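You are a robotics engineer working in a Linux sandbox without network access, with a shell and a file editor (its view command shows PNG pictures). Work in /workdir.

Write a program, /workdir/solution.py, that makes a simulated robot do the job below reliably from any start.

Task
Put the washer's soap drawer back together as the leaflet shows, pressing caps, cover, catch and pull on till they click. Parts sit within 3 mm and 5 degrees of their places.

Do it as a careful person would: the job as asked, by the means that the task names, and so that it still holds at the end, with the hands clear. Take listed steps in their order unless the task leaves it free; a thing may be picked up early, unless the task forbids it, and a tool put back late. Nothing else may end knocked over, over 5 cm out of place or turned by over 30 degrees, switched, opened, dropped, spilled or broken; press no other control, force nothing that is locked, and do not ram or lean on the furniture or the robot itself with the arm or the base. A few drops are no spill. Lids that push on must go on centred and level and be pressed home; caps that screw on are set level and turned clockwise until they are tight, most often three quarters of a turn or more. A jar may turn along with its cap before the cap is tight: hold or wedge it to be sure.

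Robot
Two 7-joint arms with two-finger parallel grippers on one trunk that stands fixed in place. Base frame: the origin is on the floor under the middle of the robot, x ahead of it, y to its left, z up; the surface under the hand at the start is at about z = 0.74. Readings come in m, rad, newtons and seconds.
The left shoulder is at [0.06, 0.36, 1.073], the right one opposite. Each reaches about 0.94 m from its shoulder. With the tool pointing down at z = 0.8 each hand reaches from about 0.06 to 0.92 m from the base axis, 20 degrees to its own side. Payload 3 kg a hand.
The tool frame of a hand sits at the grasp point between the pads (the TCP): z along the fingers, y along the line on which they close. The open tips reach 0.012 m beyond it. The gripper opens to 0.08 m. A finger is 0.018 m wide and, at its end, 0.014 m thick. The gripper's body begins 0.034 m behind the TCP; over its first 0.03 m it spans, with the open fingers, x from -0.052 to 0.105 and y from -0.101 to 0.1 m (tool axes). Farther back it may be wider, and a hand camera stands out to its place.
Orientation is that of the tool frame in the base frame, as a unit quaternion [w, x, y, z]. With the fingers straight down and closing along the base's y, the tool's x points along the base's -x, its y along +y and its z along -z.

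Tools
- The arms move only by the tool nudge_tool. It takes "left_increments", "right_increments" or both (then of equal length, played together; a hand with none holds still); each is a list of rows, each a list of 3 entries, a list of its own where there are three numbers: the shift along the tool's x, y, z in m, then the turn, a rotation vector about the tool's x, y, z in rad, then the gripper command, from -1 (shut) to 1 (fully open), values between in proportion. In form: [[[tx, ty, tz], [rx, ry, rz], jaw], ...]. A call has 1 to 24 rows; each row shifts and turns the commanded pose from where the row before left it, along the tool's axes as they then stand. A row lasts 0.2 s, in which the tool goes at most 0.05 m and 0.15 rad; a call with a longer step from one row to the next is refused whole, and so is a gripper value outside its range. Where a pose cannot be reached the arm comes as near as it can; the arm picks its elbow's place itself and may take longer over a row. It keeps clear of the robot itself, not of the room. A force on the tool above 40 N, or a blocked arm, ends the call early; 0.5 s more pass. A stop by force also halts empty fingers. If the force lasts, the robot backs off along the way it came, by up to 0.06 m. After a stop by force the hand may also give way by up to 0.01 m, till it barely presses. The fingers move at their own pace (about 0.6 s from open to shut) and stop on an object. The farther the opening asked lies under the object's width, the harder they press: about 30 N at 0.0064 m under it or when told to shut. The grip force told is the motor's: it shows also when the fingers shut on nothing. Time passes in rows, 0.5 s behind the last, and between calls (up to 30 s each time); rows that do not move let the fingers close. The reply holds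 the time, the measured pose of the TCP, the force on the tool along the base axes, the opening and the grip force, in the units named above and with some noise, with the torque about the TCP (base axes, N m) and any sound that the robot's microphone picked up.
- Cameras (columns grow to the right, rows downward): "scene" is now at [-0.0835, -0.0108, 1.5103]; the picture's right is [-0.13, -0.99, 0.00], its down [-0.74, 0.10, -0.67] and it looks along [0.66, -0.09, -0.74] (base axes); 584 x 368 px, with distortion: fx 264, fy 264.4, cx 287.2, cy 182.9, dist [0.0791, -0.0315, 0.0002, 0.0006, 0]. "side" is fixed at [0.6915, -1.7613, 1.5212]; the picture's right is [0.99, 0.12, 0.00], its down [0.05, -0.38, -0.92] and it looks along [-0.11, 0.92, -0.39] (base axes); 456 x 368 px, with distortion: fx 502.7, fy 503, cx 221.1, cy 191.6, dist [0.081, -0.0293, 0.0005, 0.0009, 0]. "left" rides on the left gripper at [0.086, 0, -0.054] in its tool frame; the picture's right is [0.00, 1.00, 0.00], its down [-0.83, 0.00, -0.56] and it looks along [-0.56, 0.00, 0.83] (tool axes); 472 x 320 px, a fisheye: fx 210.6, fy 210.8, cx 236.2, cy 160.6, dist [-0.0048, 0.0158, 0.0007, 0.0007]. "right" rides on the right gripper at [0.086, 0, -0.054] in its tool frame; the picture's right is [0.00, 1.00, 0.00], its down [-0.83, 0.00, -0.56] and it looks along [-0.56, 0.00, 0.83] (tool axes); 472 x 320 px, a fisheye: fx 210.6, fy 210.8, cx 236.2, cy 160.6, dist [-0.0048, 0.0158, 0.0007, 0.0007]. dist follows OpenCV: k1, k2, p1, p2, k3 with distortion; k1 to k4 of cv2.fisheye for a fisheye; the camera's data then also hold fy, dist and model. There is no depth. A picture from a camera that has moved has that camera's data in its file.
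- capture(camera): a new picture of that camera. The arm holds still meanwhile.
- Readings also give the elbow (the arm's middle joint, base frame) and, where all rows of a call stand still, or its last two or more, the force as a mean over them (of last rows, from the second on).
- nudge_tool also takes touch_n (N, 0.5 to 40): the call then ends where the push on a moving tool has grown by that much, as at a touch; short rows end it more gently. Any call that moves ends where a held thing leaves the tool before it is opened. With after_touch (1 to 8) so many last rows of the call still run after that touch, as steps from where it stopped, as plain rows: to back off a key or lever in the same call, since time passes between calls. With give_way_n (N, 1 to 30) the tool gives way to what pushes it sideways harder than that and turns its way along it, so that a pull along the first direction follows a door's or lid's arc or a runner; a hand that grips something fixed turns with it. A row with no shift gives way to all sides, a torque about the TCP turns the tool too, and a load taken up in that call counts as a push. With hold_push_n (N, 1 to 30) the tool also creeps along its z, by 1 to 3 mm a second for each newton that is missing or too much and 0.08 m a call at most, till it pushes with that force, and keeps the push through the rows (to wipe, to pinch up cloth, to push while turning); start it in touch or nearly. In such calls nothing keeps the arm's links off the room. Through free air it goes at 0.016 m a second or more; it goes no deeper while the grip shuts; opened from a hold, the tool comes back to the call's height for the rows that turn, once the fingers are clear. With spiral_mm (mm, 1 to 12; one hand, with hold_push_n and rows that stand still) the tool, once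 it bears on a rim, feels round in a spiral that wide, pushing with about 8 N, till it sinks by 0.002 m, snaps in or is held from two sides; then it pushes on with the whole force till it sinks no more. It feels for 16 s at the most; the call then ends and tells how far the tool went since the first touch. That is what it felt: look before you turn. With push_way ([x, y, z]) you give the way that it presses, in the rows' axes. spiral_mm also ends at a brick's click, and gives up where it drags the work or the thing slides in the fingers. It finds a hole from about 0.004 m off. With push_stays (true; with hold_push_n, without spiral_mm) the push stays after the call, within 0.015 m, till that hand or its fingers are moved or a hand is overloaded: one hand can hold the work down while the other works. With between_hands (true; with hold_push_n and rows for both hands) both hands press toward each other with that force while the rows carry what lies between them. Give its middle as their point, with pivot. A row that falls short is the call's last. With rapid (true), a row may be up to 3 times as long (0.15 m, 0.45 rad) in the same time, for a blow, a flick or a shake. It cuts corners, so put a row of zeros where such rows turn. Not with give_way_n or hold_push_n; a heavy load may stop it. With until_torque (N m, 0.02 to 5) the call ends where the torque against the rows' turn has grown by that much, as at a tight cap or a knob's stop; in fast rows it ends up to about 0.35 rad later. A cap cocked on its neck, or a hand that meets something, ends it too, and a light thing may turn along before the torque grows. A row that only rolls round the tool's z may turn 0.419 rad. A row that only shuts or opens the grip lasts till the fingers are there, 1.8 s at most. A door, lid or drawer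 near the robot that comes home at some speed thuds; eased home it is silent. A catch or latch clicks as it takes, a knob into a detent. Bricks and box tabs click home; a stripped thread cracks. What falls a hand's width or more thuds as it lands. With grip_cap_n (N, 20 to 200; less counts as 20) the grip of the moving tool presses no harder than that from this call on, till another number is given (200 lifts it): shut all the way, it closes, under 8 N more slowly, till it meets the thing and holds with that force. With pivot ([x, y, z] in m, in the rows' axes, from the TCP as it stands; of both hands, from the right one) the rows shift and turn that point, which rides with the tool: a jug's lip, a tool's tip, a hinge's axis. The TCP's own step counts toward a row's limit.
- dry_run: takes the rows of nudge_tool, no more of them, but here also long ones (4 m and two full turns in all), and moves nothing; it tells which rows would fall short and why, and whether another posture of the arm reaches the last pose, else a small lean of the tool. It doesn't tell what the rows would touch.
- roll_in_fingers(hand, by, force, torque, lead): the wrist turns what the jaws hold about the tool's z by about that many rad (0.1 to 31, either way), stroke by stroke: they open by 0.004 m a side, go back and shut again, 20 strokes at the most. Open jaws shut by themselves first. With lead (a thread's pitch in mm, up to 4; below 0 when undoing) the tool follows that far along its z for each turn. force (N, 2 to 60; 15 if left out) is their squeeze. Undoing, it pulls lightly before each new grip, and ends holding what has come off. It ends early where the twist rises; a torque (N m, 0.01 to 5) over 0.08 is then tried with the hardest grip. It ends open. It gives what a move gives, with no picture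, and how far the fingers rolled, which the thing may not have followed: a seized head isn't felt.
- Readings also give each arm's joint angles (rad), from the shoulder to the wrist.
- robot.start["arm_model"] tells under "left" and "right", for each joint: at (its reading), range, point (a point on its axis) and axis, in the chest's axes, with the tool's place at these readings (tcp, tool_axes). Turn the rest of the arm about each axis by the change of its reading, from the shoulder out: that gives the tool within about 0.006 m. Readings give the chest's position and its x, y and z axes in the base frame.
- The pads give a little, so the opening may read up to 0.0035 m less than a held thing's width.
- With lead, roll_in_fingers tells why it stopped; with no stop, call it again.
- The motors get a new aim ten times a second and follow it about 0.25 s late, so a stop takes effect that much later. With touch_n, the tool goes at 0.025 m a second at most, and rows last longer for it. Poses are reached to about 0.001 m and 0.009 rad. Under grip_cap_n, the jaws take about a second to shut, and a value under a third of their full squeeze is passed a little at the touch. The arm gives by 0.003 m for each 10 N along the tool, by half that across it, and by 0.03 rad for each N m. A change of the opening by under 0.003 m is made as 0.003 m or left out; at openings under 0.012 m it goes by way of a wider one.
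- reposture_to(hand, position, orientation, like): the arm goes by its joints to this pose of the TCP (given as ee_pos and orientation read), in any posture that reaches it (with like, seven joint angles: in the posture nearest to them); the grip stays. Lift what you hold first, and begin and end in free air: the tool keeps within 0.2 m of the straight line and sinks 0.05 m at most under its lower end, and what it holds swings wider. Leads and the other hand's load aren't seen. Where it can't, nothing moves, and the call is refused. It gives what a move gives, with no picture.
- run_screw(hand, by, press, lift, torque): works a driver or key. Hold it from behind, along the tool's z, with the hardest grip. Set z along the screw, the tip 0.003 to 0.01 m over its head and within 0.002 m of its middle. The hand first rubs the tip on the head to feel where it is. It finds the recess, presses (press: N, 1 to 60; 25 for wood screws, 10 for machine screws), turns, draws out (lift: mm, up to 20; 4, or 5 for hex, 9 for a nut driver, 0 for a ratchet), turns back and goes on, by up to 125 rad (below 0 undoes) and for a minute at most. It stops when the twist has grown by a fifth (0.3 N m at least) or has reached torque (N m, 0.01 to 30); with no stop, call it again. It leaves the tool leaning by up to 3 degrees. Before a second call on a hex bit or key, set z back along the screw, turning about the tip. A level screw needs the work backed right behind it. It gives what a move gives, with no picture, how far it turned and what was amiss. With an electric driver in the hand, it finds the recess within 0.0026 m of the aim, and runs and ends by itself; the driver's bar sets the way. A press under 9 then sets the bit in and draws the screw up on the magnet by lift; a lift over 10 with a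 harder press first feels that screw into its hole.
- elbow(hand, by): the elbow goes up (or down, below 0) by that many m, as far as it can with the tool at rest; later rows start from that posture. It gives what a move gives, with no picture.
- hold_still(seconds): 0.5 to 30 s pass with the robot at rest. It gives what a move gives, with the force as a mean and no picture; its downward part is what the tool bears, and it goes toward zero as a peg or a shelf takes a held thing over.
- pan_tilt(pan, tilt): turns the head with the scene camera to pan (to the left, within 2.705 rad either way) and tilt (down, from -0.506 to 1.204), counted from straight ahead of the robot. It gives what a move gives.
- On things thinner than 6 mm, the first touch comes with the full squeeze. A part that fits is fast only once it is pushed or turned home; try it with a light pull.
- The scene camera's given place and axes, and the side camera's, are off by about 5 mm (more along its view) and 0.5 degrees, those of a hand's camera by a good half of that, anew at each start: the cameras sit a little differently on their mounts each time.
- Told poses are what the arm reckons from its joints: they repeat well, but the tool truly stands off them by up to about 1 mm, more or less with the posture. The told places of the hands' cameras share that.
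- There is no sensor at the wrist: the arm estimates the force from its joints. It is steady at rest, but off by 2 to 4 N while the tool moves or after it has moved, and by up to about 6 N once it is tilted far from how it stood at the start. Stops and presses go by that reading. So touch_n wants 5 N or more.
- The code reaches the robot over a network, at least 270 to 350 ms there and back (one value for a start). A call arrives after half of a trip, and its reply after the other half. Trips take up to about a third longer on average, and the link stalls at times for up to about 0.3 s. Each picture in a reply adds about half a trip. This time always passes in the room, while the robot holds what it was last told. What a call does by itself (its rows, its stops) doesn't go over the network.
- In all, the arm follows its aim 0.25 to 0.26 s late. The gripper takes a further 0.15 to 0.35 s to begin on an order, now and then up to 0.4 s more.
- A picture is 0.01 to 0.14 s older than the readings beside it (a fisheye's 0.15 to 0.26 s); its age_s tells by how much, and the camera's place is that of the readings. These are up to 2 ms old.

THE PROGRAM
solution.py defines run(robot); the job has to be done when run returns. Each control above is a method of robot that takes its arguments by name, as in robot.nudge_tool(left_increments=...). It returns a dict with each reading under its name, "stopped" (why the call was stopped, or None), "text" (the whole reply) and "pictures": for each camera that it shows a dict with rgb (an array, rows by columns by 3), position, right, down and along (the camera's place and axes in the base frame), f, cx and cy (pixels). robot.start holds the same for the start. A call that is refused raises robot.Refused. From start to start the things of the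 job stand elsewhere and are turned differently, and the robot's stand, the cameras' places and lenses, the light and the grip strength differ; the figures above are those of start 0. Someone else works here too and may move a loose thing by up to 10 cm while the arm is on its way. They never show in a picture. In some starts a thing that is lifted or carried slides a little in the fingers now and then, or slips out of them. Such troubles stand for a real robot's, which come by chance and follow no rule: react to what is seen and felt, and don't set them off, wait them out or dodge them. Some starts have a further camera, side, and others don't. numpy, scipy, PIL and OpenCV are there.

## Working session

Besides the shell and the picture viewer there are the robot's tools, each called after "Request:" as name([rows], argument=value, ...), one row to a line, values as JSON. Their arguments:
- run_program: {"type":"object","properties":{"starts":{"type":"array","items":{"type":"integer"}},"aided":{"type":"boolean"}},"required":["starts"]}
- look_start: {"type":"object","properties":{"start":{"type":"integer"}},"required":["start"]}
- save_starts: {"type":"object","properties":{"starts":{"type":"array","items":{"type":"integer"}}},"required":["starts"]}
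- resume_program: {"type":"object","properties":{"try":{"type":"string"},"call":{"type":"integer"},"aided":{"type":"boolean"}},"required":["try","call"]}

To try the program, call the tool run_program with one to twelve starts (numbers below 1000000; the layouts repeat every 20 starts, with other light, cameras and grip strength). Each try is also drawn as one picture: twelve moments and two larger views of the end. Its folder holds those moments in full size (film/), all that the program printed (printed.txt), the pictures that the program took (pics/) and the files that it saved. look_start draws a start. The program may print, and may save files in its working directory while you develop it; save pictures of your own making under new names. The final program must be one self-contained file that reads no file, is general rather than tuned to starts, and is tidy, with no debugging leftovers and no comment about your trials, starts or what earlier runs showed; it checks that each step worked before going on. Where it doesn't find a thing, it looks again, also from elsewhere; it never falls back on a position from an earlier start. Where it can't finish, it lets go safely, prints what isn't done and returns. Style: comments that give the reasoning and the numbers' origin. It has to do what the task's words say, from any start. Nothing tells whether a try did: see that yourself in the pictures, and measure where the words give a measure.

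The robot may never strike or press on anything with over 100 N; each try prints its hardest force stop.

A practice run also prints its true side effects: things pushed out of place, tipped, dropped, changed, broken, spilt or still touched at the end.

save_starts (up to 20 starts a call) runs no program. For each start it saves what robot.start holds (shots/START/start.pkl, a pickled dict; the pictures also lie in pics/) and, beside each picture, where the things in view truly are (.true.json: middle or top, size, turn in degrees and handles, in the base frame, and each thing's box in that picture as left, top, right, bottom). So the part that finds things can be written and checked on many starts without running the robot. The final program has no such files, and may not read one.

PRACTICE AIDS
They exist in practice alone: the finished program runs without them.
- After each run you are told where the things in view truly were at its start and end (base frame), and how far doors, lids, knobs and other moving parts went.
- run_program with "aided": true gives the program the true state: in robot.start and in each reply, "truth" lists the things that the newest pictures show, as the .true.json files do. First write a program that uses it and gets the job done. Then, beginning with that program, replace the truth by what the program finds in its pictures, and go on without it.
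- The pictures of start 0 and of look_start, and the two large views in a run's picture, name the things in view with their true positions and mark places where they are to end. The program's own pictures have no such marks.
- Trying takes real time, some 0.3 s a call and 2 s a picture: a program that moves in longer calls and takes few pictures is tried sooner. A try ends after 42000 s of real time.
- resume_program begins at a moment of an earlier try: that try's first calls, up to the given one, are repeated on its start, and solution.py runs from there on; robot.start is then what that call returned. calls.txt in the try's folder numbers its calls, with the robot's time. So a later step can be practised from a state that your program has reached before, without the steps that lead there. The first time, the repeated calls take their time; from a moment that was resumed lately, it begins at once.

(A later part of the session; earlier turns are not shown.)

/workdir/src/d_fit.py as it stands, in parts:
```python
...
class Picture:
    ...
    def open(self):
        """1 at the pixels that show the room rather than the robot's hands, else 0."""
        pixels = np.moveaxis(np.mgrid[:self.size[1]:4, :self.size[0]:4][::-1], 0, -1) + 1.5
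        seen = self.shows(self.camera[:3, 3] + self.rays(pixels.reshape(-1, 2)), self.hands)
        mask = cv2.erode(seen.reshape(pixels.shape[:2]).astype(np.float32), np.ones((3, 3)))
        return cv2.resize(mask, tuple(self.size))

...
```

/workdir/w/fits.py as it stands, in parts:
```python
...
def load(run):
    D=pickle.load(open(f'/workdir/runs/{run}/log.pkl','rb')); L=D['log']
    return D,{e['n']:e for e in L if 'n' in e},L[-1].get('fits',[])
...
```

```bash
cd /workdir && cat w/dlog.py w/dtrace.py w/rp.py w/sum.py w/fits.py w/sub.py w/build.py
```

```text
import pickle, time, traceback
np.set_printoptions(precision=2,suppress=True,linewidth=200)
S6=np.array([1e3,1e3,1e3,57.3,57.3,57.3])
NAMES={'white dispenser body':'body','long grey divider':'divider','short green divider':'green','orange liquid gate':'gate','light blue softener insert':'insert','white front panel':'panel','purple siphon cap':'cap','light blue softener cover':'cover','red release catch':'catch','silver drawer pull':'pull','wooden drying rack':'rack','leaflet':'leaflet'}
def true_pose(t):
    n=NAMES[t['name']]; R=turn(z=t['yaw']*DEG)
    if n=='cap' and t['tilt']>45: R=R@turn(y=-np.pi/2)
    return shift(*t['centre'])@R@shift(*-SHAPES[n].middle)@shift(z=-0.008*(n=='rack'))
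_out=open('out.txt','w')
def say(*a): print(*a,file=_out,flush=True)
class Spy:
    """passes calls on and logs them"""
    def __init__(s,r): s.r=r; s.start=r.start; s.Refused=r.Refused; s.log=[]; s.n=0; s.tag=''; s.truth=list(r.start.get('truth',[])); s.last=r.start
    def __getattr__(s,name):
        f=getattr(s.r,name)
        def call(**kw):
            try: out=f(**kw)
            except s.Refused as e: say(f'  [{s.n}] REFUSED',name,str(e)[:200]); raise
            s.n+=1
            e={'n':s.n,'call':name,'kw':kw,'tag':s.tag,'out':out}
            if name=='capture':
                e['opening']=s.last.get(kw['camera']+'_opening'); s.truth=out.get('truth',[])
            elif 'time' in out and 'left_opening' in out: s.last=out
            s.log.append(e)
            if out.get('heard'): say(f'  [{s.n}] heard',out['heard'])
            if out.get('stopped') and 'as much as was asked' not in out['stopped']: say(f'  [{s.n}] STOP',out['stopped'][:200])
            if 'short' in out['text']: say(f'  [{s.n}] SHORT',[l for l in out['text'].split('\n') if 'short' in l])
            return out
        return call
    def save(s): pickle.dump({'start':s.start,'log':s.log},open('log.pkl','wb'))
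T0=time.time(); _fits=[]; _J=[None]
def _wrap(cls,name,after=None,before=None):
    f=getattr(cls,name)
    def g(self,*a,**k):
        if before: before(self,*a,**k)
        r=f(self,*a,**k)
        if after: after(self,r,*a,**k)
        return r
    setattr(cls,name,g)
def _n(): return _J[0].robot.n
def _truth(name,T):
    """error against the newest truth, where there is one"""
    Us=[true_pose(t) for t in _J[0].robot.truth if NAMES.get(t['name'])==kind(name)]
    if not Us: return ''
    m=shape_of(name).middle; d=min((apply(T,m)-apply(U,m) for U in Us),key=np.linalg.norm)
    return f'err {np.round(d*1e3,1)}'
def _after_fit(self,r,guesses,pictures,**how):
    import sys
    who=sys._getframe(2).f_code.co_name
    if who in('judge','in_fingers'): return
    for g in guesses:
        say(f'  [{_n()}] {who} fit',g.name,'moved',np.round(step_between(g.prior,g.T)*S6,1),'sup',g.found/(g.sought+1e-9),g.sought.astype(int),_truth(g.name,g.T))
    _keep([(g.name,g.T) for g in guesses],pictures)
def _keep(items,pictures):
    h=_J[0].hands
    _fits.append(dict(n=_n(),items=items,pics=[(p.n,p.hand,p.camera.copy()) for p in pictures],things=dict(h.things),mounts=dict(h.mounts),table=h.table))
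_wrap(Eyes,'fit',_after_fit)
def _after_pic(self,r,hand): r.n=self.robot.n
_wrap(Hands,'picture',_after_pic)
_best={}
def _after_judge(self,r,name,T,pictures,spread=None): _best.setdefault(name,[]).append(r)
_wrap(Eyes,'judge',_after_judge)
def _merits(name):
    L=[s for s in _best.pop(name,[]) if s.T is not None]; T=_J[0].things.get(name)
    if T is None: return 'LOST %.2f'%max([s.merit for s in L]+[0])
    near=lambda s:apart(s.T@shift(*shape_of(name).middle),T@shift(*shape_of(name).middle))[0]<0.005 and s.T[:3,2]@T[:3,2]>0.95 and (len(twins(name))>1 or s.T[:3,0]@T[:3,0]>0.9)
    return '%.2f/%.2f'%(max([s.merit for s in L if near(s)]+[0]),max([s.merit for s in L if not near(s)]+[0]))
def _after_rec(self,r,names,pictures):
    say(f'[{_n()}] survey',' '.join(f'{n}:{_merits(n)}' for n in names))
_wrap(Eyes,'recognise',_after_rec)
def _before_loc(self,name,pictures,enough=0): _best.pop(name,None); self._was=self.things[name]; _keep([(name,self._was)],pictures)
def _after_loc(self,r,name,pictures,enough=0):
    T=self.things[name]; m=shape_of(name).middle; _fits.pop(); _keep([(name,T)],pictures)
    say(f'  [{_n()}] locate {name} {_merits(name)} moved {np.linalg.norm(apply(T,m)-apply(self._was,m))*1e3:.1f} up {T[2,:3]}',_truth(name,T))
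_wrap(Eyes,'locate',_after_loc,_before_loc)
def _after_inf(self,r,hand,pictures):
    l=self.hands.held[hand]; T=self.hands.tool(hand)@inv(l.grasp); _keep([(l.name,T)],pictures)
    say(f'  [{_n()}] in fingers {r:.2f} off nominal',np.round(step_between(l.grasp,l.grip.grasp)*S6,1),_truth(l.name,T))
_wrap(Eyes,'in_fingers',_after_inf)
def _after_cal(self,r): say('  mounts',*[np.round(step_between(np.eye(4),m)*S6,2) for m in self.hands.mounts.values()],'table %.4f'%self.hands.table)
_wrap(Eyes,'calibrate',_after_cal)
def _after_watch(self,r,hand,name,T,d):
    if not r: say('  NO OBSERVER')
_wrap(Eyes,'watch',_after_watch)
def _after_sink(self,r,hand,goal,entry,beyond=0,**k):
    say(f'  [{_n()}] sink left {r*1e3:.1f} xy',np.round((self.tool(hand)-goal)[:2,3]*1e3,1),'stop' if self.state['stopped'] else '')
_wrap(Hands,'sink',_after_sink)
def _after_close(self,r,hand,name,grip,grasp): say(f'  [{_n()}] close {r} {self.hands.opening(hand)*1e3:.1f} of {grip.width*1e3:.1f}')
_wrap(Job,'close_on',_after_close)
def _after_off(self,r,name): say(f'  [{_n()}] off seat {r[0]*1e3:.1f} up {r[1]*1e3:.1f} {r[2]/DEG:.1f}° clicked {self.home} presses {self.presses}')
_wrap(Job,'off_seat',_after_off)
def _say_carry(self,c):
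    lean=lambda T:round(np.arcsin(np.clip(T[2,0],-1,1))/DEG); g=c.grip
    say(f'[{_n()}] CARRY {c.name} {g.hand} pitch {lean(g.start@g.approach)}>{lean(c.end@g.grasp)} {c.goal} askew {g.askew} width {g.width*1e3:.0f} open {g.opening*1e3:.0f} t={time.time()-T0:.0f}')
for _m in('insert','put_down','hand_over'): _wrap(Job,_m,before=_say_carry)
_wrap(Job,'press',before=lambda self,name:say(f'[{_n()}] PRESS {name}'))
_wrap(Job,'pick',before=lambda self,name,g:say(f'[{_n()}] pick {name}'))
_wrap(Job,'fit_part',lambda self,r,name:say(f'[{_n()}] {"DONE" if r else "FAILED"} {name} t={time.time()-T0:.0f}'))
def _trouble(self,msg):
    import sys
    f=sys._getframe(1); L=[]
    while f and len(L)<7:
        if f.f_code.co_name!='g': L.append(f.f_code.co_name)
        f=f.f_back
    say(f'[{_n()}] TROUBLE {msg} in','<'.join(L[:4])); Exception.__init__(self,msg)
Trouble.__init__=_trouble
_states=[]
def _before_adv(self,name):
    h,e=self.hands,self.eyes
    _states.append(dict(n=_n(),name=name,things=dict(h.things),held={k:v and (v.name,tuple(v.grip),v.grasp) for k,v in h.held.items()},asked=dict(h.asked),table=h.table,mounts=dict(h.mounts),fitted=dict(e.fitted),facing=e.facing,clicked=self.home,presses=self.presses))
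_wrap(Job,'advance',before=_before_adv)
_init=Job.__init__
def _job_init(self,robot):
    _init(self,robot); _J[0]=self
Job.__init__=_job_init
_run=run
def run(robot):
    spy=Spy(robot)
    try: _run(spy)
    except Exception: say(traceback.format_exc()); print('CRASH')
    say('end',spy.n,round(time.time()-T0))
    spy.log.append({'fits':_fits,'states':_states}); spy.save()
exec(open('/workdir/w/fits.py').read().split("if __name__")[0])
import time
class R: pass
def state(run,n,name):
    D,calls,fits=load(run); f=[f for f in fits if f['n']==n and f['items'][0][0]==name][-1]
    st=[s for s in D['log'][-1]['states'] if s['n']<n][-1]
    r=R(); r.start=D['start']; h=Hands(r); E=Eyes(h); h.things.update(f['things']); h.mounts.update(f['mounts']); h.table=f['table']; E.fitted=st['fitted']; E.facing=st['facing']
    if name in st['things']: h.things[name]=st['things'][name]
    P=[picture(calls,pn,h.mounts) for pn,_,_ in f['pics']]
    t=[t for t in calls[n]['out'].get('truth',[]) if NAMES.get(t['name'])==kind(name)]
    return h,E,P,t
def used(p,E,name,T,c,half,size=520,reach=3):
    """tile with the edge points used: green found, red not"""
    im=tile(p,[],c,half,size); o=Outline(shape_of(name),T,p,[(shape_of(n),B) for n,B in E.things.items() if n!=name]+p.hands)
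    if len(o)<2: return im
    tg,nr,con=o.measure(T,reach); miss,_,_=edge_rows(o,T,tg,nr); w=edge_weights(miss,con,reach); at,_=o.in_picture(T)
    d=np.linalg.norm(c-p.camera[:3,3]); z=unit(c-p.camera[:3,3]); x=unit(np.cross(z,(0,0,1))); y=np.cross(z,x)
    r=p.rays(at); Q=p.camera[:3,3]+r*(d/(r@z))[:,None]-c
    for u,k in zip(np.c_[Q@x,Q@y]*size/(2*half)+size/2-.5,w):
        if abs(u).max()<2000: cv2.circle(im,(int(u[0]*16),int(u[1]*16)),14,(int(255*(1-k)),int(255*k),0),-1,cv2.LINE_AA,4)
    return im
"""python3 w/sum.py NNN: short account of each try"""
import glob,sys,re
for d in sorted(glob.glob(f'/workdir/runs/{sys.argv[1]}_start*'),key=lambda d:int(d.split('start')[1])):
    out=[]
    for l in open(d+'/out.txt'):
        n=re.search(r'\[(\d+)\]',l); n=n and n.group(1)
        if 'CARRY' in l: w=l.split(); out.append(f'{w[2]}{"~" if w[8]=="True" else ""}:{w[6]}@{n}' if w[6]!='seat' else f'{w[2]}@{n}')
        elif 'TROUBLE' in l: out.append(f'\n   !!{n} '+l.split('TROUBLE ')[1].strip().replace('<advance','').replace('<fit_part','').replace('<run','')+';')
        elif 'PRESS' in l: out.append('press')
        elif 'heard' in l: out.append('*'+l.split('heard')[1].strip())
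        elif 'sink left' in l and out and 'stop' in l: out.append(l.split()[3].split('.')[0])
        elif 'DONE' in l: out.append('|')
        elif 'NO OBS' in l or 'REFUSED' in l or 'SHORT' in l or 'FAILED' in l or 'Error' in l or l.startswith('end'): out.append(l.strip()[:110])
        elif 'LOST' in l: out.append('LOST:'+','.join(re.findall(r'(\w+):LOST',l)))
    print(d.split('start')[1],' '.join(out)[:int(sys.argv[2]) if len(sys.argv)>2 else 1200])
"""python3 w/fits.py RUN n[:half][:i] ...: overlay of the fits made after these calls (i-th of them)"""
exec(open('/workdir/w/lib.py').read())
def load(run):
    D=pickle.load(open(f'/workdir/runs/{run}/log.pkl','rb')); L=D['log']
    return D,{e['n']:e for e in L if 'n' in e},L[-1].get('fits',[])
def picture(calls,n,mounts):
    e=calls[n]; h=e['kw']['camera']; p=Picture(e['out']['pictures'][h],h,mounts); p.n=n
    p.hands=[(CHIN,p.tool),(fingers(e['opening']),p.tool)]
    return p
def tile(p,items,c,half,size=400,dots=True):
    d=np.linalg.norm(c-p.camera[:3,3]); z=unit(c-p.camera[:3,3]); x=unit(np.cross(z,(0,0,1))); y=np.cross(z,x)
    g=(np.arange(size)-size/2+.5)*2*half/size
    im=cv2.remap(p.rgb,p.project(c+g[None,:,None]*x+g[:,None,None]*y).astype(np.float32),None,cv2.INTER_CUBIC)
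    lo,hi=np.percentile(im,[0.5,99.8]); im=np.clip((im-lo)/(hi-lo+1)*255,0,255).astype(np.uint8)
    for k,(n,T) in enumerate(items if dots else []):
        px=all_edges(shape_of(n),T,p)
        if not len(px): continue
        r=p.rays(px); r=r[r@z>0.1]; Q=p.camera[:3,3]+r*(d/(r@z))[:,None]-c
        for u in np.c_[Q@x,Q@y]*size/(2*half)+size/2-.5:
            if abs(u).max()<2000: cv2.circle(im,(int(u[0]*16),int(u[1]*16)),8,[(255,0,255),(255,255,0),(0,255,255)][k%3],-1,cv2.LINE_AA,4)
    return im
if __name__=='__main__':
    D,calls,fits=load(sys.argv[1]); ims=[];lab=[]
    for a in sys.argv[2:]:
        n,half,i=(a.split(':')+['',''])[:3]
        f=[f for f in fits if f['n']==int(n)][int(i or -1)]
        for pn,h,cam in f['pics']:
            p=picture(calls,pn,f['mounts']); p.slip=inv(p.camera)@cam
            name,T=f['items'][0]; sh=shape_of(name)
            ims.append(tile(p,f['items'],apply(T,sh.middle),float(half or 0)*MM or 0.03+0.6*np.max(sh.hi-sh.lo))); lab.append(f'{n} pic{pn} {h}')
    sheet(ims,lab,'w/m.png',min(4,len(ims)))
def sub(f,a,b):
    f='/workdir/'+(f if '/' in f else f'src/{f}.py'); s=open(f).read(); assert s.count(a)==1,(f,a[:60],s.count(a)); open(f,'w').write(s.replace(a,b))
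def between(f,a,z,b):
    """replaces from a up to (not including) z"""
    f='/workdir/'+(f if '/' in f else f'src/{f}.py'); s=open(f).read(); assert s.count(a)==1,(f,a[:60],s.count(a)); i=s.index(a); j=s.index(z,i+1) if z else len(s); open(f,'w').write(s[:i]+b+s[j:])
"""python3 w/build.py [dev files...]: joins src into solution.py, with dev files appended"""
import glob,sys
s=''.join(open(f).read() for f in sorted(glob.glob('/workdir/src/[a-z]_*.py')))
for f in sys.argv[1:]: s+='\n\n'+open(f'/workdir/w/{f}.py').read()
compile(s,'solution.py','exec'); open('/workdir/solution.py','w').write(s); print(len(s.splitlines()),'lines')
```

```bash
cd /workdir && cat w/lib.py w/track.py w/sv.py w/t3.py | head -220; ls runs/013_start0 | head -20
```

```text
import glob,sys,pickle,json
for _f in sorted(glob.glob('/workdir/src/[a-z]_*.py')):
    exec(compile(open(_f).read(),_f,'exec'))
from PIL import Image, ImageDraw
np.set_printoptions(precision=2,suppress=True,linewidth=200)
NAMES={'white dispenser body':'body','long grey divider':'divider','short green divider':'green','orange liquid gate':'gate','light blue softener insert':'insert','white front panel':'panel','purple siphon cap':'cap','light blue softener cover':'cover','red release catch':'catch','silver drawer pull':'pull','wooden drying rack':'rack','leaflet':'leaflet'}
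def true_pose(t):
    n=NAMES[t['name']]; R=turn(z=t['yaw']*DEG)
    if n=='cap' and t['tilt']>45: R=R@turn(y=-np.pi/2)
    return shift(*t['centre'])@R@shift(*-SHAPES[n].middle)@shift(z=-0.008*(n=='rack'))
def sheet(ims,labels,out,cols):
    h=max(i.shape[0] for i in ims);w=max(i.shape[1] for i in ims); rows=(len(ims)+cols-1)//cols
    W=Image.new('RGB',(w*cols,h*rows))
    for k,(i,l) in enumerate(zip(ims,labels)):
        I=Image.fromarray(i); ImageDraw.Draw(I).text((3,3),l,fill=(255,255,0)); W.paste(I,((k%cols)*w,(k//cols)*h))
    W.save(out)
def zoom(pic,centre,half,size,marks=()):
    """crop round a pixel; marks: list of (pixels,colour)"""
    s=size/(2*half); M=np.array([[s,0,size/2-centre[0]*s],[0,s,size/2-centre[1]*s]])
    im=cv2.warpAffine(np.clip(pic.rgb,0,255).astype(np.uint8),M,(size,size),flags=cv2.INTER_CUBIC)
    for px,col in marks:
        for u in np.asarray(px)@M[:,:2].T+M[:,2]:
            if 0<=u[0]<size-1 and 0<=u[1]<size-1: cv2.circle(im,(int(u[0]*16),int(u[1]*16)),12,col,-1,cv2.LINE_AA,4)
    return im
def all_edges(shape,T,pic):
    eye=apply(inv(T),pic.camera[:3,3]); s=unit(eye-shape.points)
    f1,f2=np.sum(shape.face1*s,1),np.sum(shape.face2*s,1)
    k=((f1>0)!=(f2>0))|((f1>0)&(np.sum(shape.face1*shape.face2,1)<0.5))
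    k&=shape.first_hit(eye,shape.points+5e-5*(shape.face1+shape.face2))>0.999
    return pic.project(apply(T,shape.points[k]))
exec(open('/workdir/w/lib.py').read())
D=pickle.load(open(f'runs/{sys.argv[1]}/log.pkl','rb')); a,b=int(sys.argv[2]),int(sys.argv[3])
def tool(s,h):
    w,*v=s[h+'_orientation']; return pose(s[h+'_ee_pos'],Rotation.from_quat([*v,w]).as_matrix())
last=D['start']
for e in D['log']:
    if e.get('call')!='nudge_tool': continue
    h='left' if 'left_increments' in e['kw'] else 'right'; rows=e['kw'][h+'_increments']
    A=tool(last,h); G=A
    for r in rows: G=nudged(G,np.r_[r[0],r[1]])
    B=tool(e['out'],h); last=e['out']
    if a<=e['n']<=b: print(e['n'],h[0],len(rows),'asked',(G[:3,3]-A[:3,3])*1e3,round(apart(A,G)[1]/DEG,2),'miss',(B[:3,3]-G[:3,3])*1e3,round(apart(B,G)[1]/DEG,2),'stop' if e['out']['stopped'] else '')
"""python3 w/sv.py RUN [tag]: sheet of the pictures of a run"""
exec(open('/workdir/w/lib.py').read())
D=pickle.load(open(f'runs/{sys.argv[1]}/log.pkl','rb'))
tag=sys.argv[2] if len(sys.argv)>2 else 'survey'
es=[e for e in D['log'] if e.get('call')=='capture' and (e['tag']==tag or str(e['n']) in sys.argv[2:])]
sheet([np.asarray(e['out']['pictures'][e['kw']['camera']]['rgb'],np.uint8) for e in es],[str(e['n']) for e in es],'w/m.png',4 if len(es)>4 else 2)
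"""offline planner over layouts"""
exec(open('/workdir/w/lib.py').read())
import time
LAY=pickle.load(open('w/layouts.pkl','rb'))
class R: pass
def describe(c):
    lean=lambda T:round(np.arcsin(T[2,0])/DEG); g=c.grip; A=g.start@g.approach
    t=f'{g.hand[0]}{lean(A) or ""}'+(f'~{apart(g.approach,g.grasp)[1]/DEG:.0f}' if g.askew else '')
    return t+{'seat':'','table':f'>{lean(c.end@g.grasp)} ','pass':'=pass '}[c.goal]
def rested(h,n,E):
    r=max(rests(kind(n)),key=lambda r:max(r[2,:3]@(E@S)[2,:3] for S in twins(n)))
    E=max((E@S for S in twins(n)),key=lambda E:r[2,:3]@E[2,:3]); D=E@inv(r)
    return shift(*apply(E,shape_of(n).middle)[:2],h.table)@turn(z=np.arctan2(D[1,0]-D[0,1],D[0,0]+D[1,1]))@r
if __name__=='__main__':
  for s in map(int,sys.argv[1:]):
    r=R(); r.start=pickle.load(open(f'shots/{s}/start.pkl','rb'))
    h=Hands(r); h.things.update(LAY[s]); out=[]; loose=list(SEATS)
    for n in SEATS:
        t0=time.time(); txt=''
        for it in range(5):
            try: c=next_carry(h,n,loose)
            except Trouble: txt+='FAIL'; break
            txt+=(f'[{c.name}]' if c.name!=n else '')+describe(c)
            if c.goal!='table': break
            h.things[c.name]=rested(h,c.name,c.end)
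        h.things[n]=seat_of(h.things,n); loose.remove(n)
        out.append(f'{n}:{txt}({time.time()-t0:.0f}s)')
    print(s,' '.join(out),flush=True)
calls.txt
film
film.png
log.pkl
out.txt
pics
printed.txt
solution.py
```

View /workdir/w/leaf.png

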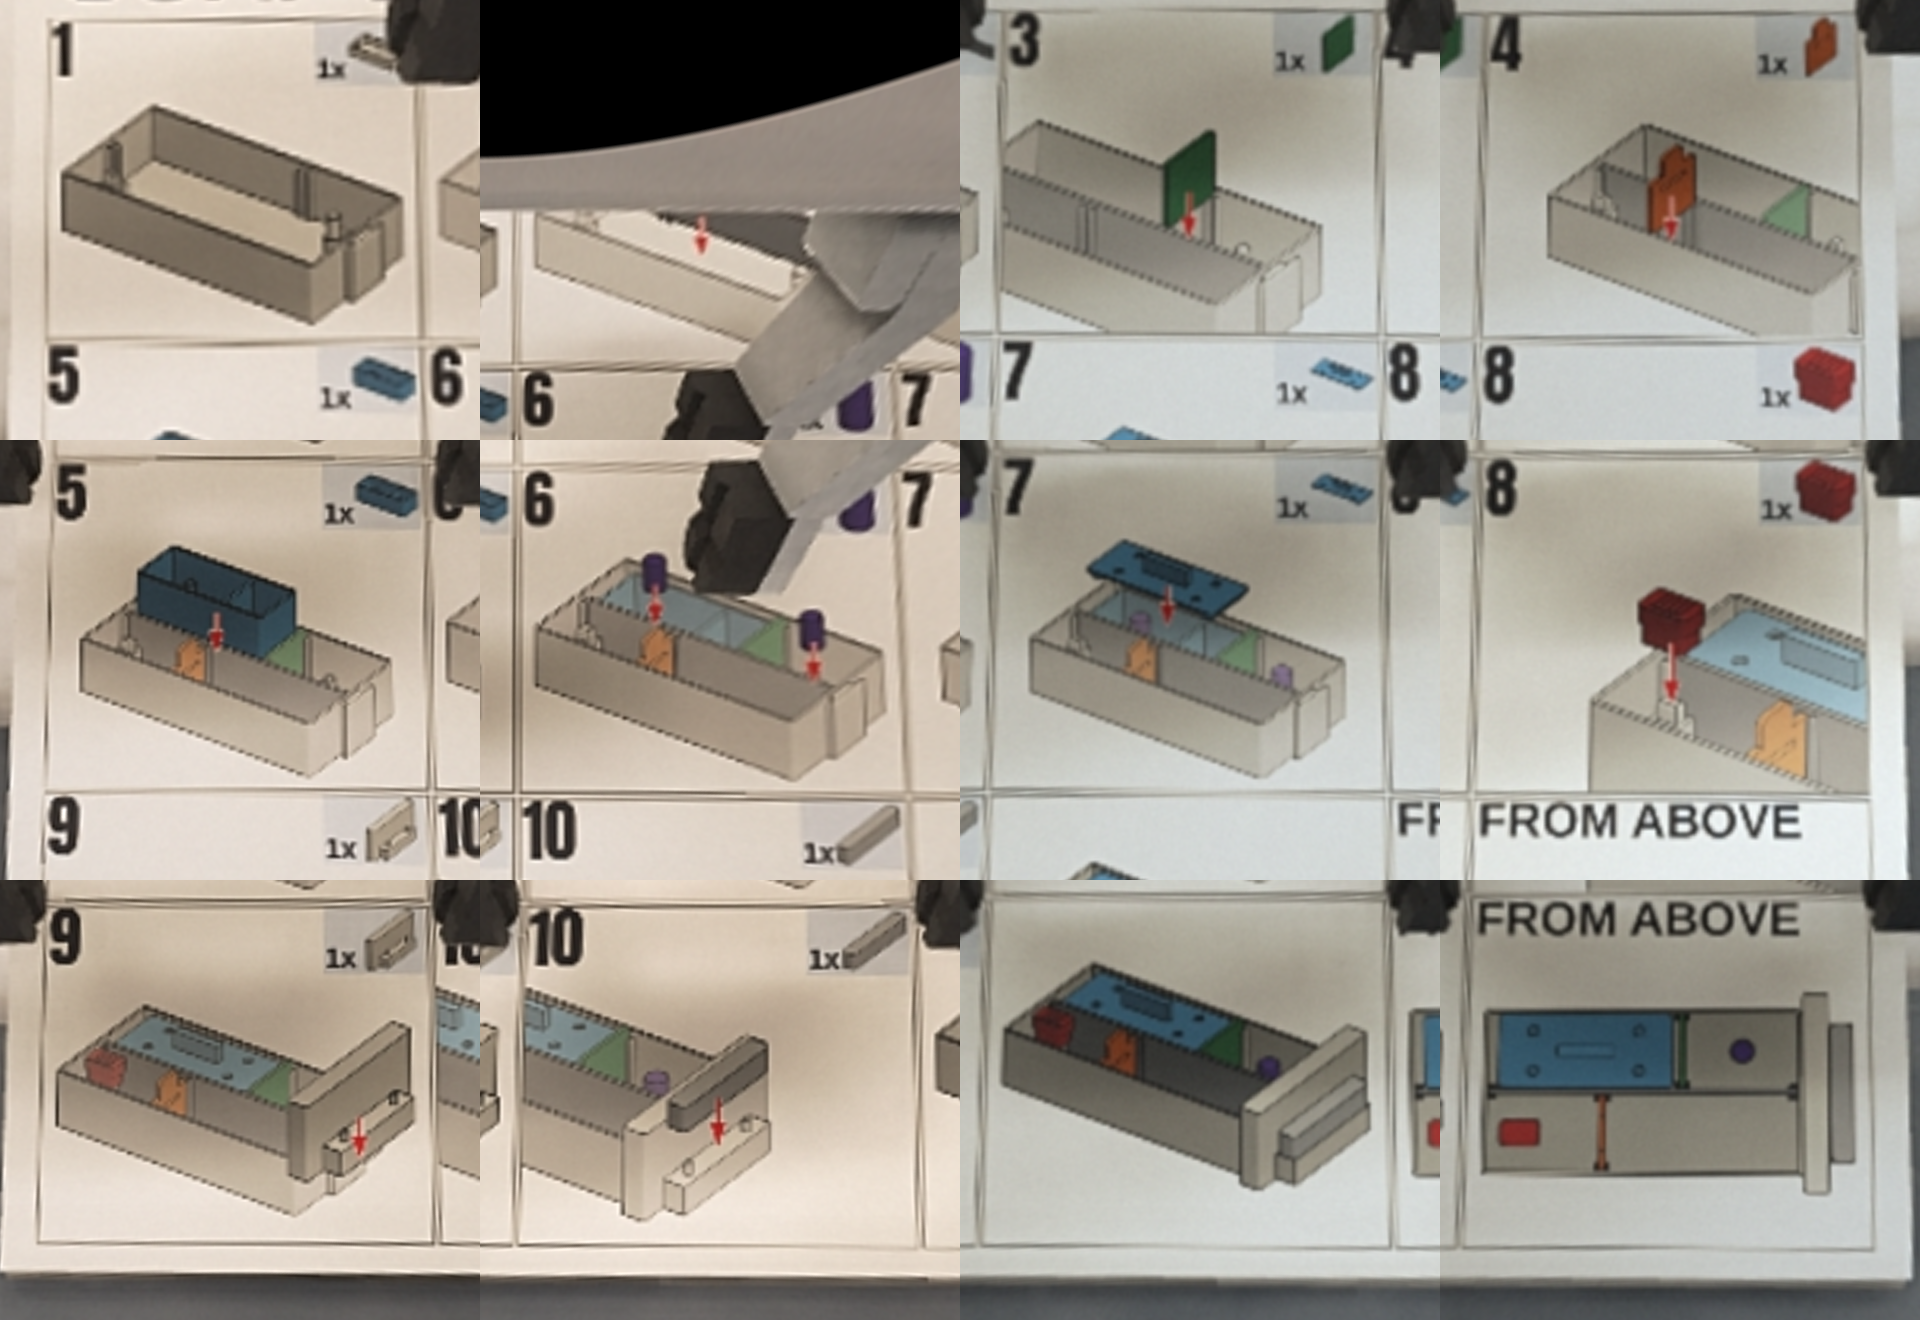

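```bash
cd /workdir && python3 w/sum.py 013 1500
```

```text
0 divider@47 0 | green@79 1 | gate@115 1 | insert@153 0 | cap1:table@186 cap1@207 3 press 4 *snap | 
   !!245 the cap is not where it was in locate<inspect; cap2:table@276 -3 cap2@299 2 *snap | cover@333 5 5 5 5 0 *snap | catch@392 1 *snap | panel@425 0 | pull@457 press 
   !!475 no room to press in press; press *snap 0 | end 512 1197
4 divider@47 45 31 29 26 25 
   !!95 the divider has been moved in pick; 
   !!129 the grasp missed in pick; divider@164 
   !!178 the hand was stopped in line<align<insert; divider@197 33 33 33 33 33 33 33 33 32 33 33 33 32 33 33 33 32 
   !!294 the part does not go in in insert; divider@313 
   !!315 no clear way in follow<travel<align<insert; divider@335 
   !!335 no clear way in follow<travel<align<insert; divider@355 
   !!355 no clear way in follow<travel<align<insert; *thud 
   !!356 the part slipped out of the fingers in play<follow<park<survey; 
   !!383 the divider has been moved in pick; divider@417 
   !!433 the part or the body is not where it should be in align<insert; divider@452 
   !!467 the part or the body is not where it should be in align<insert; divider@486 
   !!501 the part or the body is not where it should be in align<insert; divider@521 
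   !!536 the part or the body is not where it should be in align<insert; [536] FAILED divider t=1401 divider:table@536 
   !!536 no clear way in follow<travel<put_down<finish; end 536 1401
7 divider@46 -0 | green@82 0 | gate@115 0 | insert@150 0 | cap1:table@183 -0 -0 cap1:table@206 0 
   !!228 the part slipped out of the fingers in play<line<lift<pick; pull:table@261 0 catch:table@282 17 
   !!292 no grasp within reach in next_carry; -1 cap2:table@328 [332] SHORT ['left hand out of reach, approached as far as the arm can: row 7 (row 7: joint 6 at its end (1 is [333] SHORT ['left hand out of reach, approached as far as the arm can: row 2 (row 2: joint 6 at its end (1 is 
   !!340 the cap is not where it was in locate<inspect; 0 cap1:table@373 2 cap1@395 
   !!396 the part slipped out of the fingers in play<follow<travel<align; 0 cap1:table@430 -2 cap1@452 0 *snap | cap2@486 [500] SHORT ['left hand out of reach, approached as far as the arm can: row 1 (row 1: the arm is stretched; sh 
   !!501 the part or the body is not where it should be in align<insert; cap2@519 
   !!520 no clear way in follow<travel<align<insert; cap2@537 
   !!538 no clear way in follow<travel<align<insert; cap2@555 
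   !!556 no clear way in follow<travel<align<insert; cap2@575 
   !!576 no clear way in follow<travel<align<insert; cap2@593 
   !!594 no clear way in follow<travel<align<insert; cap2@611 
   !!612 no clear way in follow<travel<align<insert; cap2@629 
   !!630 no clear way in follow<travel<align<insert; cap2@648 
   !!649 no clear way in follow<travel<align<insert; cap2@666 
   !!667 no clear way in follow<travel<align<insert; cap2@686 
   !!687 no clear way in follow<travel<ali
13 divider@48 -0 | green@84 0 | gate@120 0 | insert@157 -0 | cap1:table@191 -1 cap1@212 2 *snap | 
   !!238 the cap is not where it was in locate<inspect; 
   !!264 the cap has been moved in pick; -2 
   !!299 the grasp missed in pick; 17 
   !!331 the fingers met something in pick; cap2:table@368 -3 cap2:table@391 cap2@413 1 *snap | cover@450 [455] SHORT ['left hand out of reach, approached as far as the arm can: row 16 (row 16: the arm would meet the [466] SHORT ['left hand out of reach, approached as far as the arm can: row 2 (row 2: the arm would meet the o 7 7 7 2 *snap | catch@508 2 *snap | panel@544 51 0 | pull@582 press 
   !!603 no room to press in press; press *snap | end 642 1439
16 divider@47 
   !!48 the part slipped out of the fingers in play<follow<travel<align; 
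   !!76 the insert has been moved in pick; divider@114 
   !!129 the part or the body is not where it should be in align<insert; divider@148 
   !!163 the part or the body is not where it should be in align<insert; divider@182 
   !!197 the part or the body is not where it should be in align<insert; *thud 
   !!209 the part slipped out of the fingers in play<follow<survey; cap1:table@243 0 
   !!254 the divider is not where it was in locate<inspect; divider@285 
   !!300 the part or the body is not where it should be in align<insert; divider@319 
   !!334 the part or the body is not where it should be in align<insert; divider@353 
   !!368 the part or the body is not where it should be in align<insert; divider@387 
   !!402 the part or the body is not where it should be in align<insert; divider@421 
   !!436 the part or the body is not where it should be in align<insert; *thud 
   !!448 the part slipped out of the fingers in play<follow<survey; [448] FAILED divider t=1348 end 450 1351
19 divider@47 -0 | green@79 0 | gate@114 0 | insert@148 0 | cap1:table@181 0 cap1:table@202 0 cap1:table@225 -4 cap1@246 
   !!255 the part or the body is not where it should be in align<insert; cap1@274 17 0 *snap | cap2:table@317 -4 cap2@339 18 16 18 18 18 17 18 18 17 -0 *snap | cover@419 4 press *snap 1 | catch@469 1 *snap | panel@502 -0 | pull@535 press 
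   !!553 no room to press in press; press 
   !!575 no room to press in press; press 
   !!598 no room to press in press; press 
   !!621 no room to press in press; press 
   !!644 no room to press in press; press 
   !!667 no room to press in press; press 
   !!690 no room to press in press; press 
   !!713 no room to press in press; press 
   !!736 no room to press in press; press 
   !!759 no room to press in press; press 
   !!782 no room to press in press; press 
   !!805 no room to press in press; press 
   !!828 no room to press in press; [828] FAILED pull t=1676 end 830 1679
```

```bash
cd /workdir && grep -n "cap" runs/013_start0/out.txt | cut -c1-190 | head -50
```

```text
9:[32] survey rack:0.83/0.33 panel:0.94/0.80 insert:0.92/0.83 cover:0.92/0.51 green:0.77/0.45 gate:0.78/0.20 catch:0.88/0.34 cap1:0.78/0.76 cap2:0.78/0.75 divider:0.80/0.71 pull:0.91/0.52
84:  [175] locate cap1 0.83/0.73 moved 1.9 up [-1.   -0.    0.01] err [-0.7 -0.  -2.8]
86:[175] pick cap1
87:  [180] pick fit cap1 moved [-0.9 -0.5 -4.8 -1.9  0.  -0. ] sup [0.88] [48] err [-5.2 -1.9 -2. ]
90:[186] CARRY cap1 left pitch -29>55 table askew False width 18 open 42 t=504
92:  [197] locate cap1 0.86/0.57 moved 5.1 up [ 0. -0.  1.] err [ 2.  -1.5 -3.8]
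94:[197] pick cap1
95:  [201] pick fit cap1 moved [ 1.9  1.1 -0.4 -0.1  0.1 -0.3] sup [0.9] [127] err [ 4.2 -1.3 -4.2]
98:[207] CARRY cap1 left pitch 0>1 seat askew False width 18 open 42 t=546
102:  [214] align fit cap1 moved [-1.  -0.   0.9 -0.1 -1.1  0. ] sup [0.46 0.56] [111  69] err [ 1.  -1.  -1.5]
106:  [217] align fit cap1 moved [-0.5  0.   1.  -0.2 -4.8  0. ] sup [0.5 0.4] [113  68] err [ 0.7 -1.3 -2.5]
111:  [229] locate cap1 0.66/0.00 moved 3.8 up [-0.01 -0.01  1.  ] err [ 2.4 -0.1 -4.7]
113:[229] PRESS cap1
117:  [241] locate cap1 0.67/0.00 moved 0.7 up [-0.02 -0.01  1.  ] err [ 1.8  0.5 -2.7]
119:[241] DONE cap1 t=624
120:[245] TROUBLE the cap is not where it was in locate<inspect<advance<fit_part
122:[262] survey rack:0.92/0.00 panel:0.97/0.00 cover:0.94/0.00 catch:0.92/0.00 cap2:0.79/0.67 pull:0.97/0.00
123:  [266] locate cap2 0.83/0.61 moved 2.6 up [-1. -0. -0.] err [-0.5  2.6 -3. ]
125:[266] pick cap2
126:  [270] pick fit cap2 moved [-1.   1.6 -3.3  0.7 -0.  -0. ] sup [0.68] [110] err [ 3.   1.8 -1.9]
129:[276] CARRY cap2 right pitch -30>55 table askew False width 18 open 34 t=691
131:  [288] locate cap2 0.87/0.58 moved 5.3 up [ 0. -0.  1.] err [-0.4  1.8 -3.1]
133:[288] pick cap2
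134:  [293] pick fit cap2 moved [ 4.2 -0.8 -0.3  0.   0.2 -0.5] sup [0.85] [131] err [ 3.5 -0.1 -3.4]
137:[299] CARRY cap2 left pitch 0>0 seat askew False width 18 open 42 t=743
141:  [306] align fit cap2 moved [-1.2  0.1  1.3  0.2 -1.3  0. ] sup [0.48 0.56] [117  81] err [ 0.3 -0.6 -1.9]
146:  [318] locate cap2 0.65/0.00 moved 1.0 up [-0.    0.01  1.  ] err [-0.4 -0.6 -2.9]
148:[318] DONE cap2 t=794
```

```bash
cd /workdir && python3 w/fits.py 013_start0 175:25 180:25 197:25 201:25 214:35:-1 && python3 - <<'E'
import pickle
D=pickle.load(open('/workdir/runs/013_start0/log.pkl','rb'))
for e in D['log']:
    if e.get('n') in (175,197,201,241,318):
        print(e['n'],[t for t in e['out'].get('truth',[]) if 'cap' in t['name']])
E
```

```text
175 [{'name': 'purple siphon cap', 'centre': [0.763, -0.245, 0.749], 'size': [0.018, 0.018, 0.027], 'yaw': 9.0, 'tilt': 90, 'foot_top_z': [0.74, 0.758]}, {'name': 'purple siphon cap', 'centre': [0.677, 0.095, 0.749], 'size': [0.018, 0.018, 0.027], 'yaw': -158.0, 'tilt': 90, 'foot_top_z': [0.74, 0.758]}]
197 [{'name': 'purple siphon cap', 'centre': [0.763, -0.245, 0.749], 'size': [0.018, 0.018, 0.027], 'yaw': 9.0, 'tilt': 90, 'foot_top_z': [0.74, 0.758]}, {'name': 'purple siphon cap', 'centre': [0.395, 0.06, 0.753], 'size': [0.018, 0.018, 0.027], 'yaw': -180.0, 'tilt': 0, 'foot_top_z': [0.74, 0.767]}]
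201 [{'name': 'purple siphon cap', 'centre': [0.763, -0.245, 0.749], 'size': [0.018, 0.018, 0.027], 'yaw': 9.0, 'tilt': 90, 'foot_top_z': [0.74, 0.758]}, {'name': 'purple siphon cap', 'centre': [0.395, 0.06, 0.753], 'size': [0.018, 0.018, 0.027], 'yaw': -180.0, 'tilt': 0, 'foot_top_z': [0.74, 0.767]}]
241 [{'name': 'purple siphon cap', 'centre': [0.763, -0.245, 0.749], 'size': [0.018, 0.018, 0.027], 'yaw': 9.0, 'tilt': 90, 'foot_top_z': [0.74, 0.758]}, {'name': 'purple siphon cap', 'centre': [0.626, -0.032, 0.769], 'size': [0.018, 0.018, 0.027], 'yaw': 140.0, 'tilt': 0, 'foot_top_z': [0.756, 0.783]}]
318 [{'name': 'purple siphon cap', 'centre': [0.551, -0.158, 0.77], 'size': [0.018, 0.018, 0.027], 'yaw': 133.0, 'tilt': 0, 'foot_top_z': [0.756, 0.783]}, {'name': 'purple siphon cap', 'centre': [0.628, -0.033, 0.769], 'size': [0.018, 0.018, 0.027], 'yaw': 140.0, 'tilt': 0, 'foot_top_z': [0.756, 0.783]}]
```

View /workdir/w/m.png

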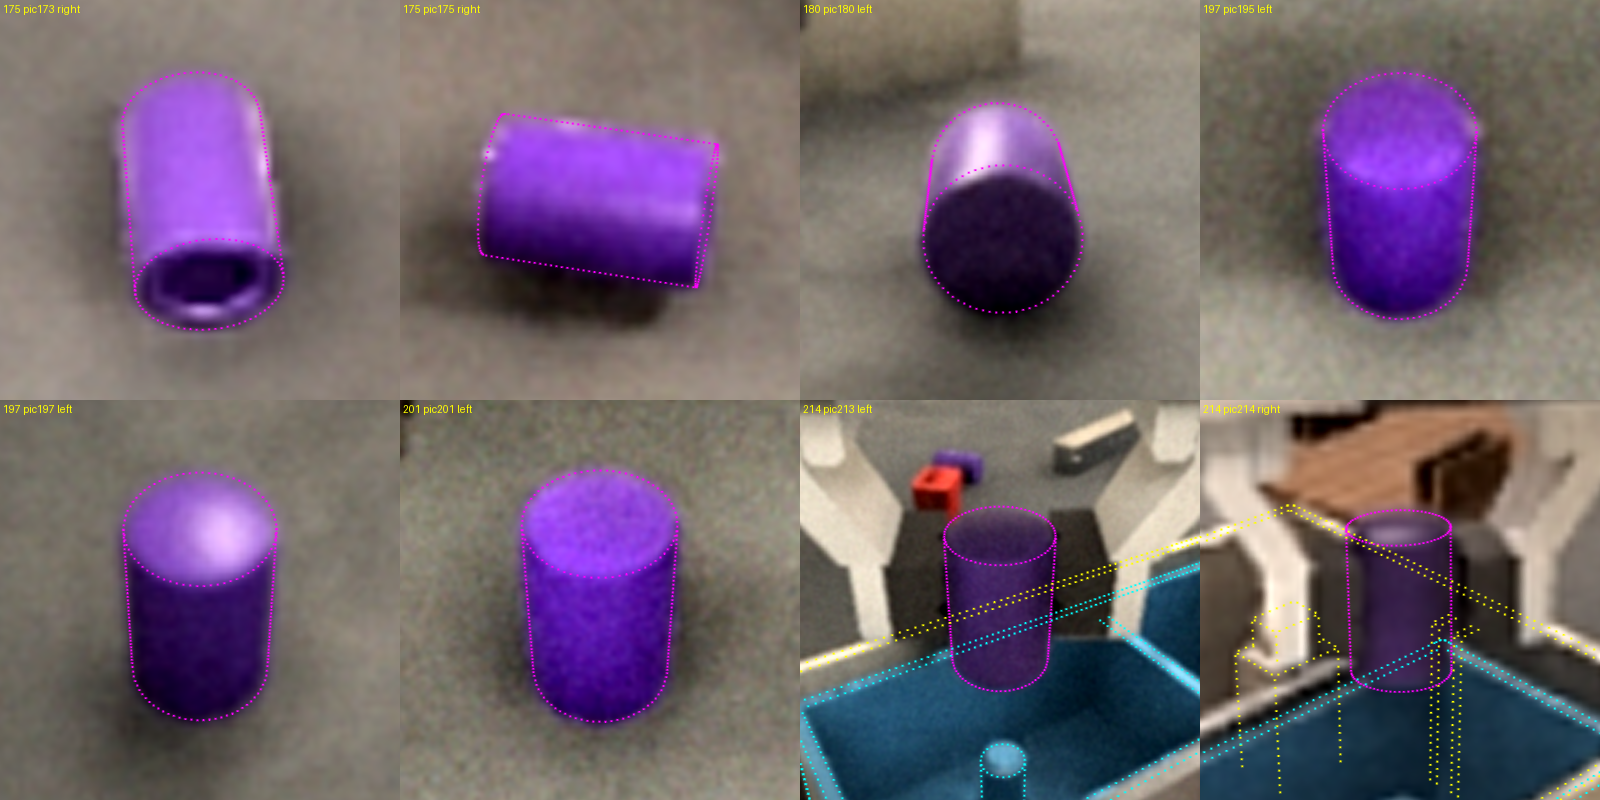

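```bash
cd /workdir && awk '/DONE insert/{f=1} f{print; n++} n>105{exit}' runs/013_start7/out.txt | cut -c1-170
```

```text
[168] DONE insert t=442
  [172] locate cap1 0.83/0.45 moved 1.6 up [-1. -0. -0.] err [ 1.2  1.3 -0.4]
  [172] off seat 119.4 up -19.0 90.9° clicked False presses 0
[172] pick cap1
  [177] pick fit cap1 moved [ 0.9  1.   1.6  0.4  0.3 -0. ] sup [0.65] [84] err [-0.5  1.  -1.3]
  [181] sink left 0.3 xy [0.2 0.5] 
  [182] close True 17.2 of 18.0
[183] CARRY cap1 left pitch 0>0 table askew False width 18 open 34 t=473
  [188] sink left -0.1 xy [ 0.2 -0.4] stop
  [195] locate cap1 0.88/0.77 moved 6.3 up [-1. -0.  0.] err [ 1.3 -0.8 -1.8]
  [195] off seat 246.4 up -24.9 89.0° clicked False presses 0
[195] pick cap1
  [199] pick fit cap1 moved [-0.2 -1.4 -0.9 -0.4  0.  -0. ] sup [0.93] [104] err [ 0.3  0.4 -2. ]
  [203] sink left -0.2 xy [ 0.4 -0.6] stop
  [205] close True 16.8 of 18.0
[206] CARRY cap1 left pitch 45>-35 table askew False width 18 open 42 t=522
  [210] sink left 0.8 xy [0.1 0.1] stop
  [217] locate cap1 0.83/0.55 moved 6.1 up [ 0.01 -0.    1.  ] err [-1.   0.9 -2.5]
  [217] off seat 240.7 up -21.5 1.2° clicked False presses 0
[217] pick cap1
  [222] pick fit cap1 moved [ 4.4 -0.8  0.1  0.   0.2 -0.7] sup [0.81] [133] err [ 3.5  0.9 -2.4]
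  [226] sink left -0.2 xy [-0.5 -0.2] 
  [227] close True 17.8 of 18.0
  [228] STOP stopped in row 3 (left hand): the held thing left the tool; the commanded pose is now the measured one
[228] TROUBLE the part slipped out of the fingers in play<line<lift<pick
[247] survey leaflet:0.94/0.00 body:0.86/0.00
[247] survey rack:0.93/0.00 panel:0.92/0.00 cover:0.95/0.00 catch:0.88/0.00 cap1:0.76/0.70 cap2:0.76/0.70 pull:0.94/0.00
  [251] locate cap1 0.75/0.58 moved 0.8 up [-1. -0.  0.] err [-0.3  0.  -2.2]
  [251] off seat 136.3 up -19.6 90.4° clicked False presses 0
[251] pick pull
  [255] pick fit pull moved [-0.9  1.3  0.1  0.2  0.3 -0. ] sup [0.85] [213] err [-1.1  1.  -0.7]
  [259] sink left 0.3 xy [-0.2 -0.5] 
  [260] close True 15.8 of 17.0
[261] CARRY pull right pitch 0>0 table askew False width 17 open 41 t=633
  [265] sink left 0.7 xy [-0. -1.] stop
  [272] locate cap1 0.72/0.53 moved 0.1 up [-1. -0.  0.] err [-0.4 -0.  -2.2]
  [272] off seat 136.2 up -19.6 90.5° clicked False presses 0
[272] pick catch
  [276] pick fit catch moved [ 1.4  1.1 -0.4  0.1 -1.   0.2] sup [0.93] [158] err [-0.1  0.9 -1.2]
  [280] sink left 0.3 xy [0.4 0.7] 
  [281] close True 19.1 of 20.0
[282] CARRY catch right pitch 0>0 table askew False width 20 open 44 t=686
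  [285] sink left 17.7 xy [-0.1 -0.4] stop
  [292] locate cap1 0.71/0.55 moved 1.1 up [-1. -0.  0.] 
  [292] off seat 135.6 up -19.0 90.5° clicked False presses 0
[292] TROUBLE no grasp within reach in next_carry<advance<fit_part<run
[311] survey leaflet:0.91/0.00 body:0.84/0.00
[311] survey rack:0.92/0.00 panel:0.87/0.00 cover:0.94/0.00 catch:0.60/0.55 cap1:0.72/0.00 cap2:0.78/0.00 pull:0.87/0.00
  [315] locate cap1 0.72/0.54 moved 0.4 up [-1. -0. -0.] 
  [315] off seat 135.7 up -17.4 91.1° clicked False presses 0
[315] pick cap2
  [321] pick fit cap2 moved [ 0.6 -0.  -2.1 -0.3 -0.1 -0. ] sup [0.93] [103] 
  [325] sink left -1.1 xy [-0.1 -0.1] stop
  [327] close True 16.8 of 18.0
[328] CARRY cap2 left pitch 35>35 table askew False width 18 open 42 t=798
  [332] SHORT ['left hand out of reach, approached as far as the arm can: row 7 (row 7: joint 6 at its end (1 is at the shoulder); short by 0.005 m and 0.0 rad)']
  [333] SHORT ['left hand out of reach, approached as far as the arm can: row 2 (row 2: joint 6 at its end (1 is at the shoulder); short by 0.006 m and 0.0 rad)']
  [333] sink left 14.8 xy [-0.3  0.4] 
[340] TROUBLE the cap is not where it was in locate<inspect<advance<fit_part
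[357] survey leaflet:0.95/0.00 body:0.85/0.00
[357] survey rack:0.91/0.00 panel:0.89/0.00 cover:0.94/0.00 catch:0.60/0.48 cap1:0.77/0.76 cap2:0.80/0.00 pull:0.91/0.00
  [361] locate cap1 0.97/0.81 moved 1.1 up [-1. -0.  0.] 
  [361] off seat 234.9 up -26.4 88.4° clicked False presses 0
[361] pick cap1
  [366] pick fit cap1 moved [-0.1  0.8  1.3  1.9 -0.1  0. ] sup [0.93] [81] 
  [370] sink left 0.4 xy [-1.  -0.3] stop
  [372] close True 16.8 of 18.0
[373] CARRY cap1 left pitch 45>-35 table askew False width 18 open 42 t=886
  [378] sink left 2.1 xy [-0.  -0.4] stop
  [385] locate cap1 0.83/0.55 moved 5.0 up [ 0. -0.  1.] 
  [385] off seat 241.3 up -19.6 1.5° clicked False presses 0
[385] pick cap1
  [389] pick fit cap1 moved [ 3.9  1.6 -0.3 -0.2  0.5 -0.2] sup [0.94] [131] 
  [393] sink left -0.1 xy [-0.5 -0.7] 
  [394] close True 17.5 of 18.0
[395] CARRY cap1 left pitch 0>1 seat askew False width 18 open 42 t=931
  [396] STOP stopped in row 4 (left hand): the held thing left the tool; the commanded pose is now the measured one
[396] TROUBLE the part slipped out of the fingers in play<follow<travel<align
[414] survey leaflet:0.94/0.00 body:0.86/0.00
[414] survey rack:0.93/0.00 panel:0.92/0.00 cover:0.93/0.00 catch:0.59/0.56 cap1:0.69/0.56 cap2:0.69/0.56 pull:0.95/0.00
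  [418] locate cap1 0.74/0.70 moved 1.5 up [-1.   -0.    0.01] 
  [418] off seat 120.3 up -21.7 89.7° clicked False presses 0
[418] pick cap1
  [423] pick fit cap1 moved [ 0.1  1.5 -3.4 -0.2  0.1 -0. ] sup [0.89] [73] 
  [427] sink left 0.1 xy [1.1 0.9] stop
  [429] close True 16.5 of 18.0
[430] CARRY cap1 left pitch -20>55 table askew False width 18 open 42 t=1005
  [434] sink left -2.9 xy [-0.6  0.2] stop
  [441] locate cap1 0.82/0.69 moved 5.1 up [ 0.01 -0.    1.  ] 
  [441] off seat 228.2 up -21.0 1.4° clicked False presses 0
[441] pick cap1
  [446] pick fit cap1 moved [ 1.   1.4 -0.5 -0.1  0.4  0.2] sup [0.83] [134] 
  [450] sink left 0.8 xy [0.1 0.2] 
  [451] close True 17.8 of 18.0
[452] CARRY cap1 right pitch 0>1 seat askew False width 18 open 42 t=1056
  [454] in fingers 0.64 off nominal [-1.1  0.   0.1 -0.4  1.2  0. ] 
  [454] locate body 0.81/0.00 moved 0.5 up [ 0. -0.  1.] 
  [459] in fingers 0.47 off nominal [-0.4 -0.2  0.  -0.4  1.4  0.1] 
  [459] align fit cap1 moved [-0.5 -0.   0.4 -0.  -0.2 -0. ] sup [0.58 0.21] [122  39] 
  [459] align fit body moved [-0.3 -0.2  0.2  0.   0.   0. ] sup [0.77 0.74] [708 769] 
  [459] align fit insert moved [ 0.4  0.  -0.1 -0.2 -0.4 -0.2] sup [0.78 0.55] [373 191] 
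  [463] sink left 0.8 xy [ 0.4 -0. ] stop
  [464] heard snap
  [471] locate body 0.79/0.00 moved 0.5 up [-0. -0.  1.] 
  [471] locate cap1 0.64/0.00 moved 2.1 up [-0.02 -0.02  1.  ] 
  [471] off seat 1.7 up -1.0 0.7° clicked True presses 0
```

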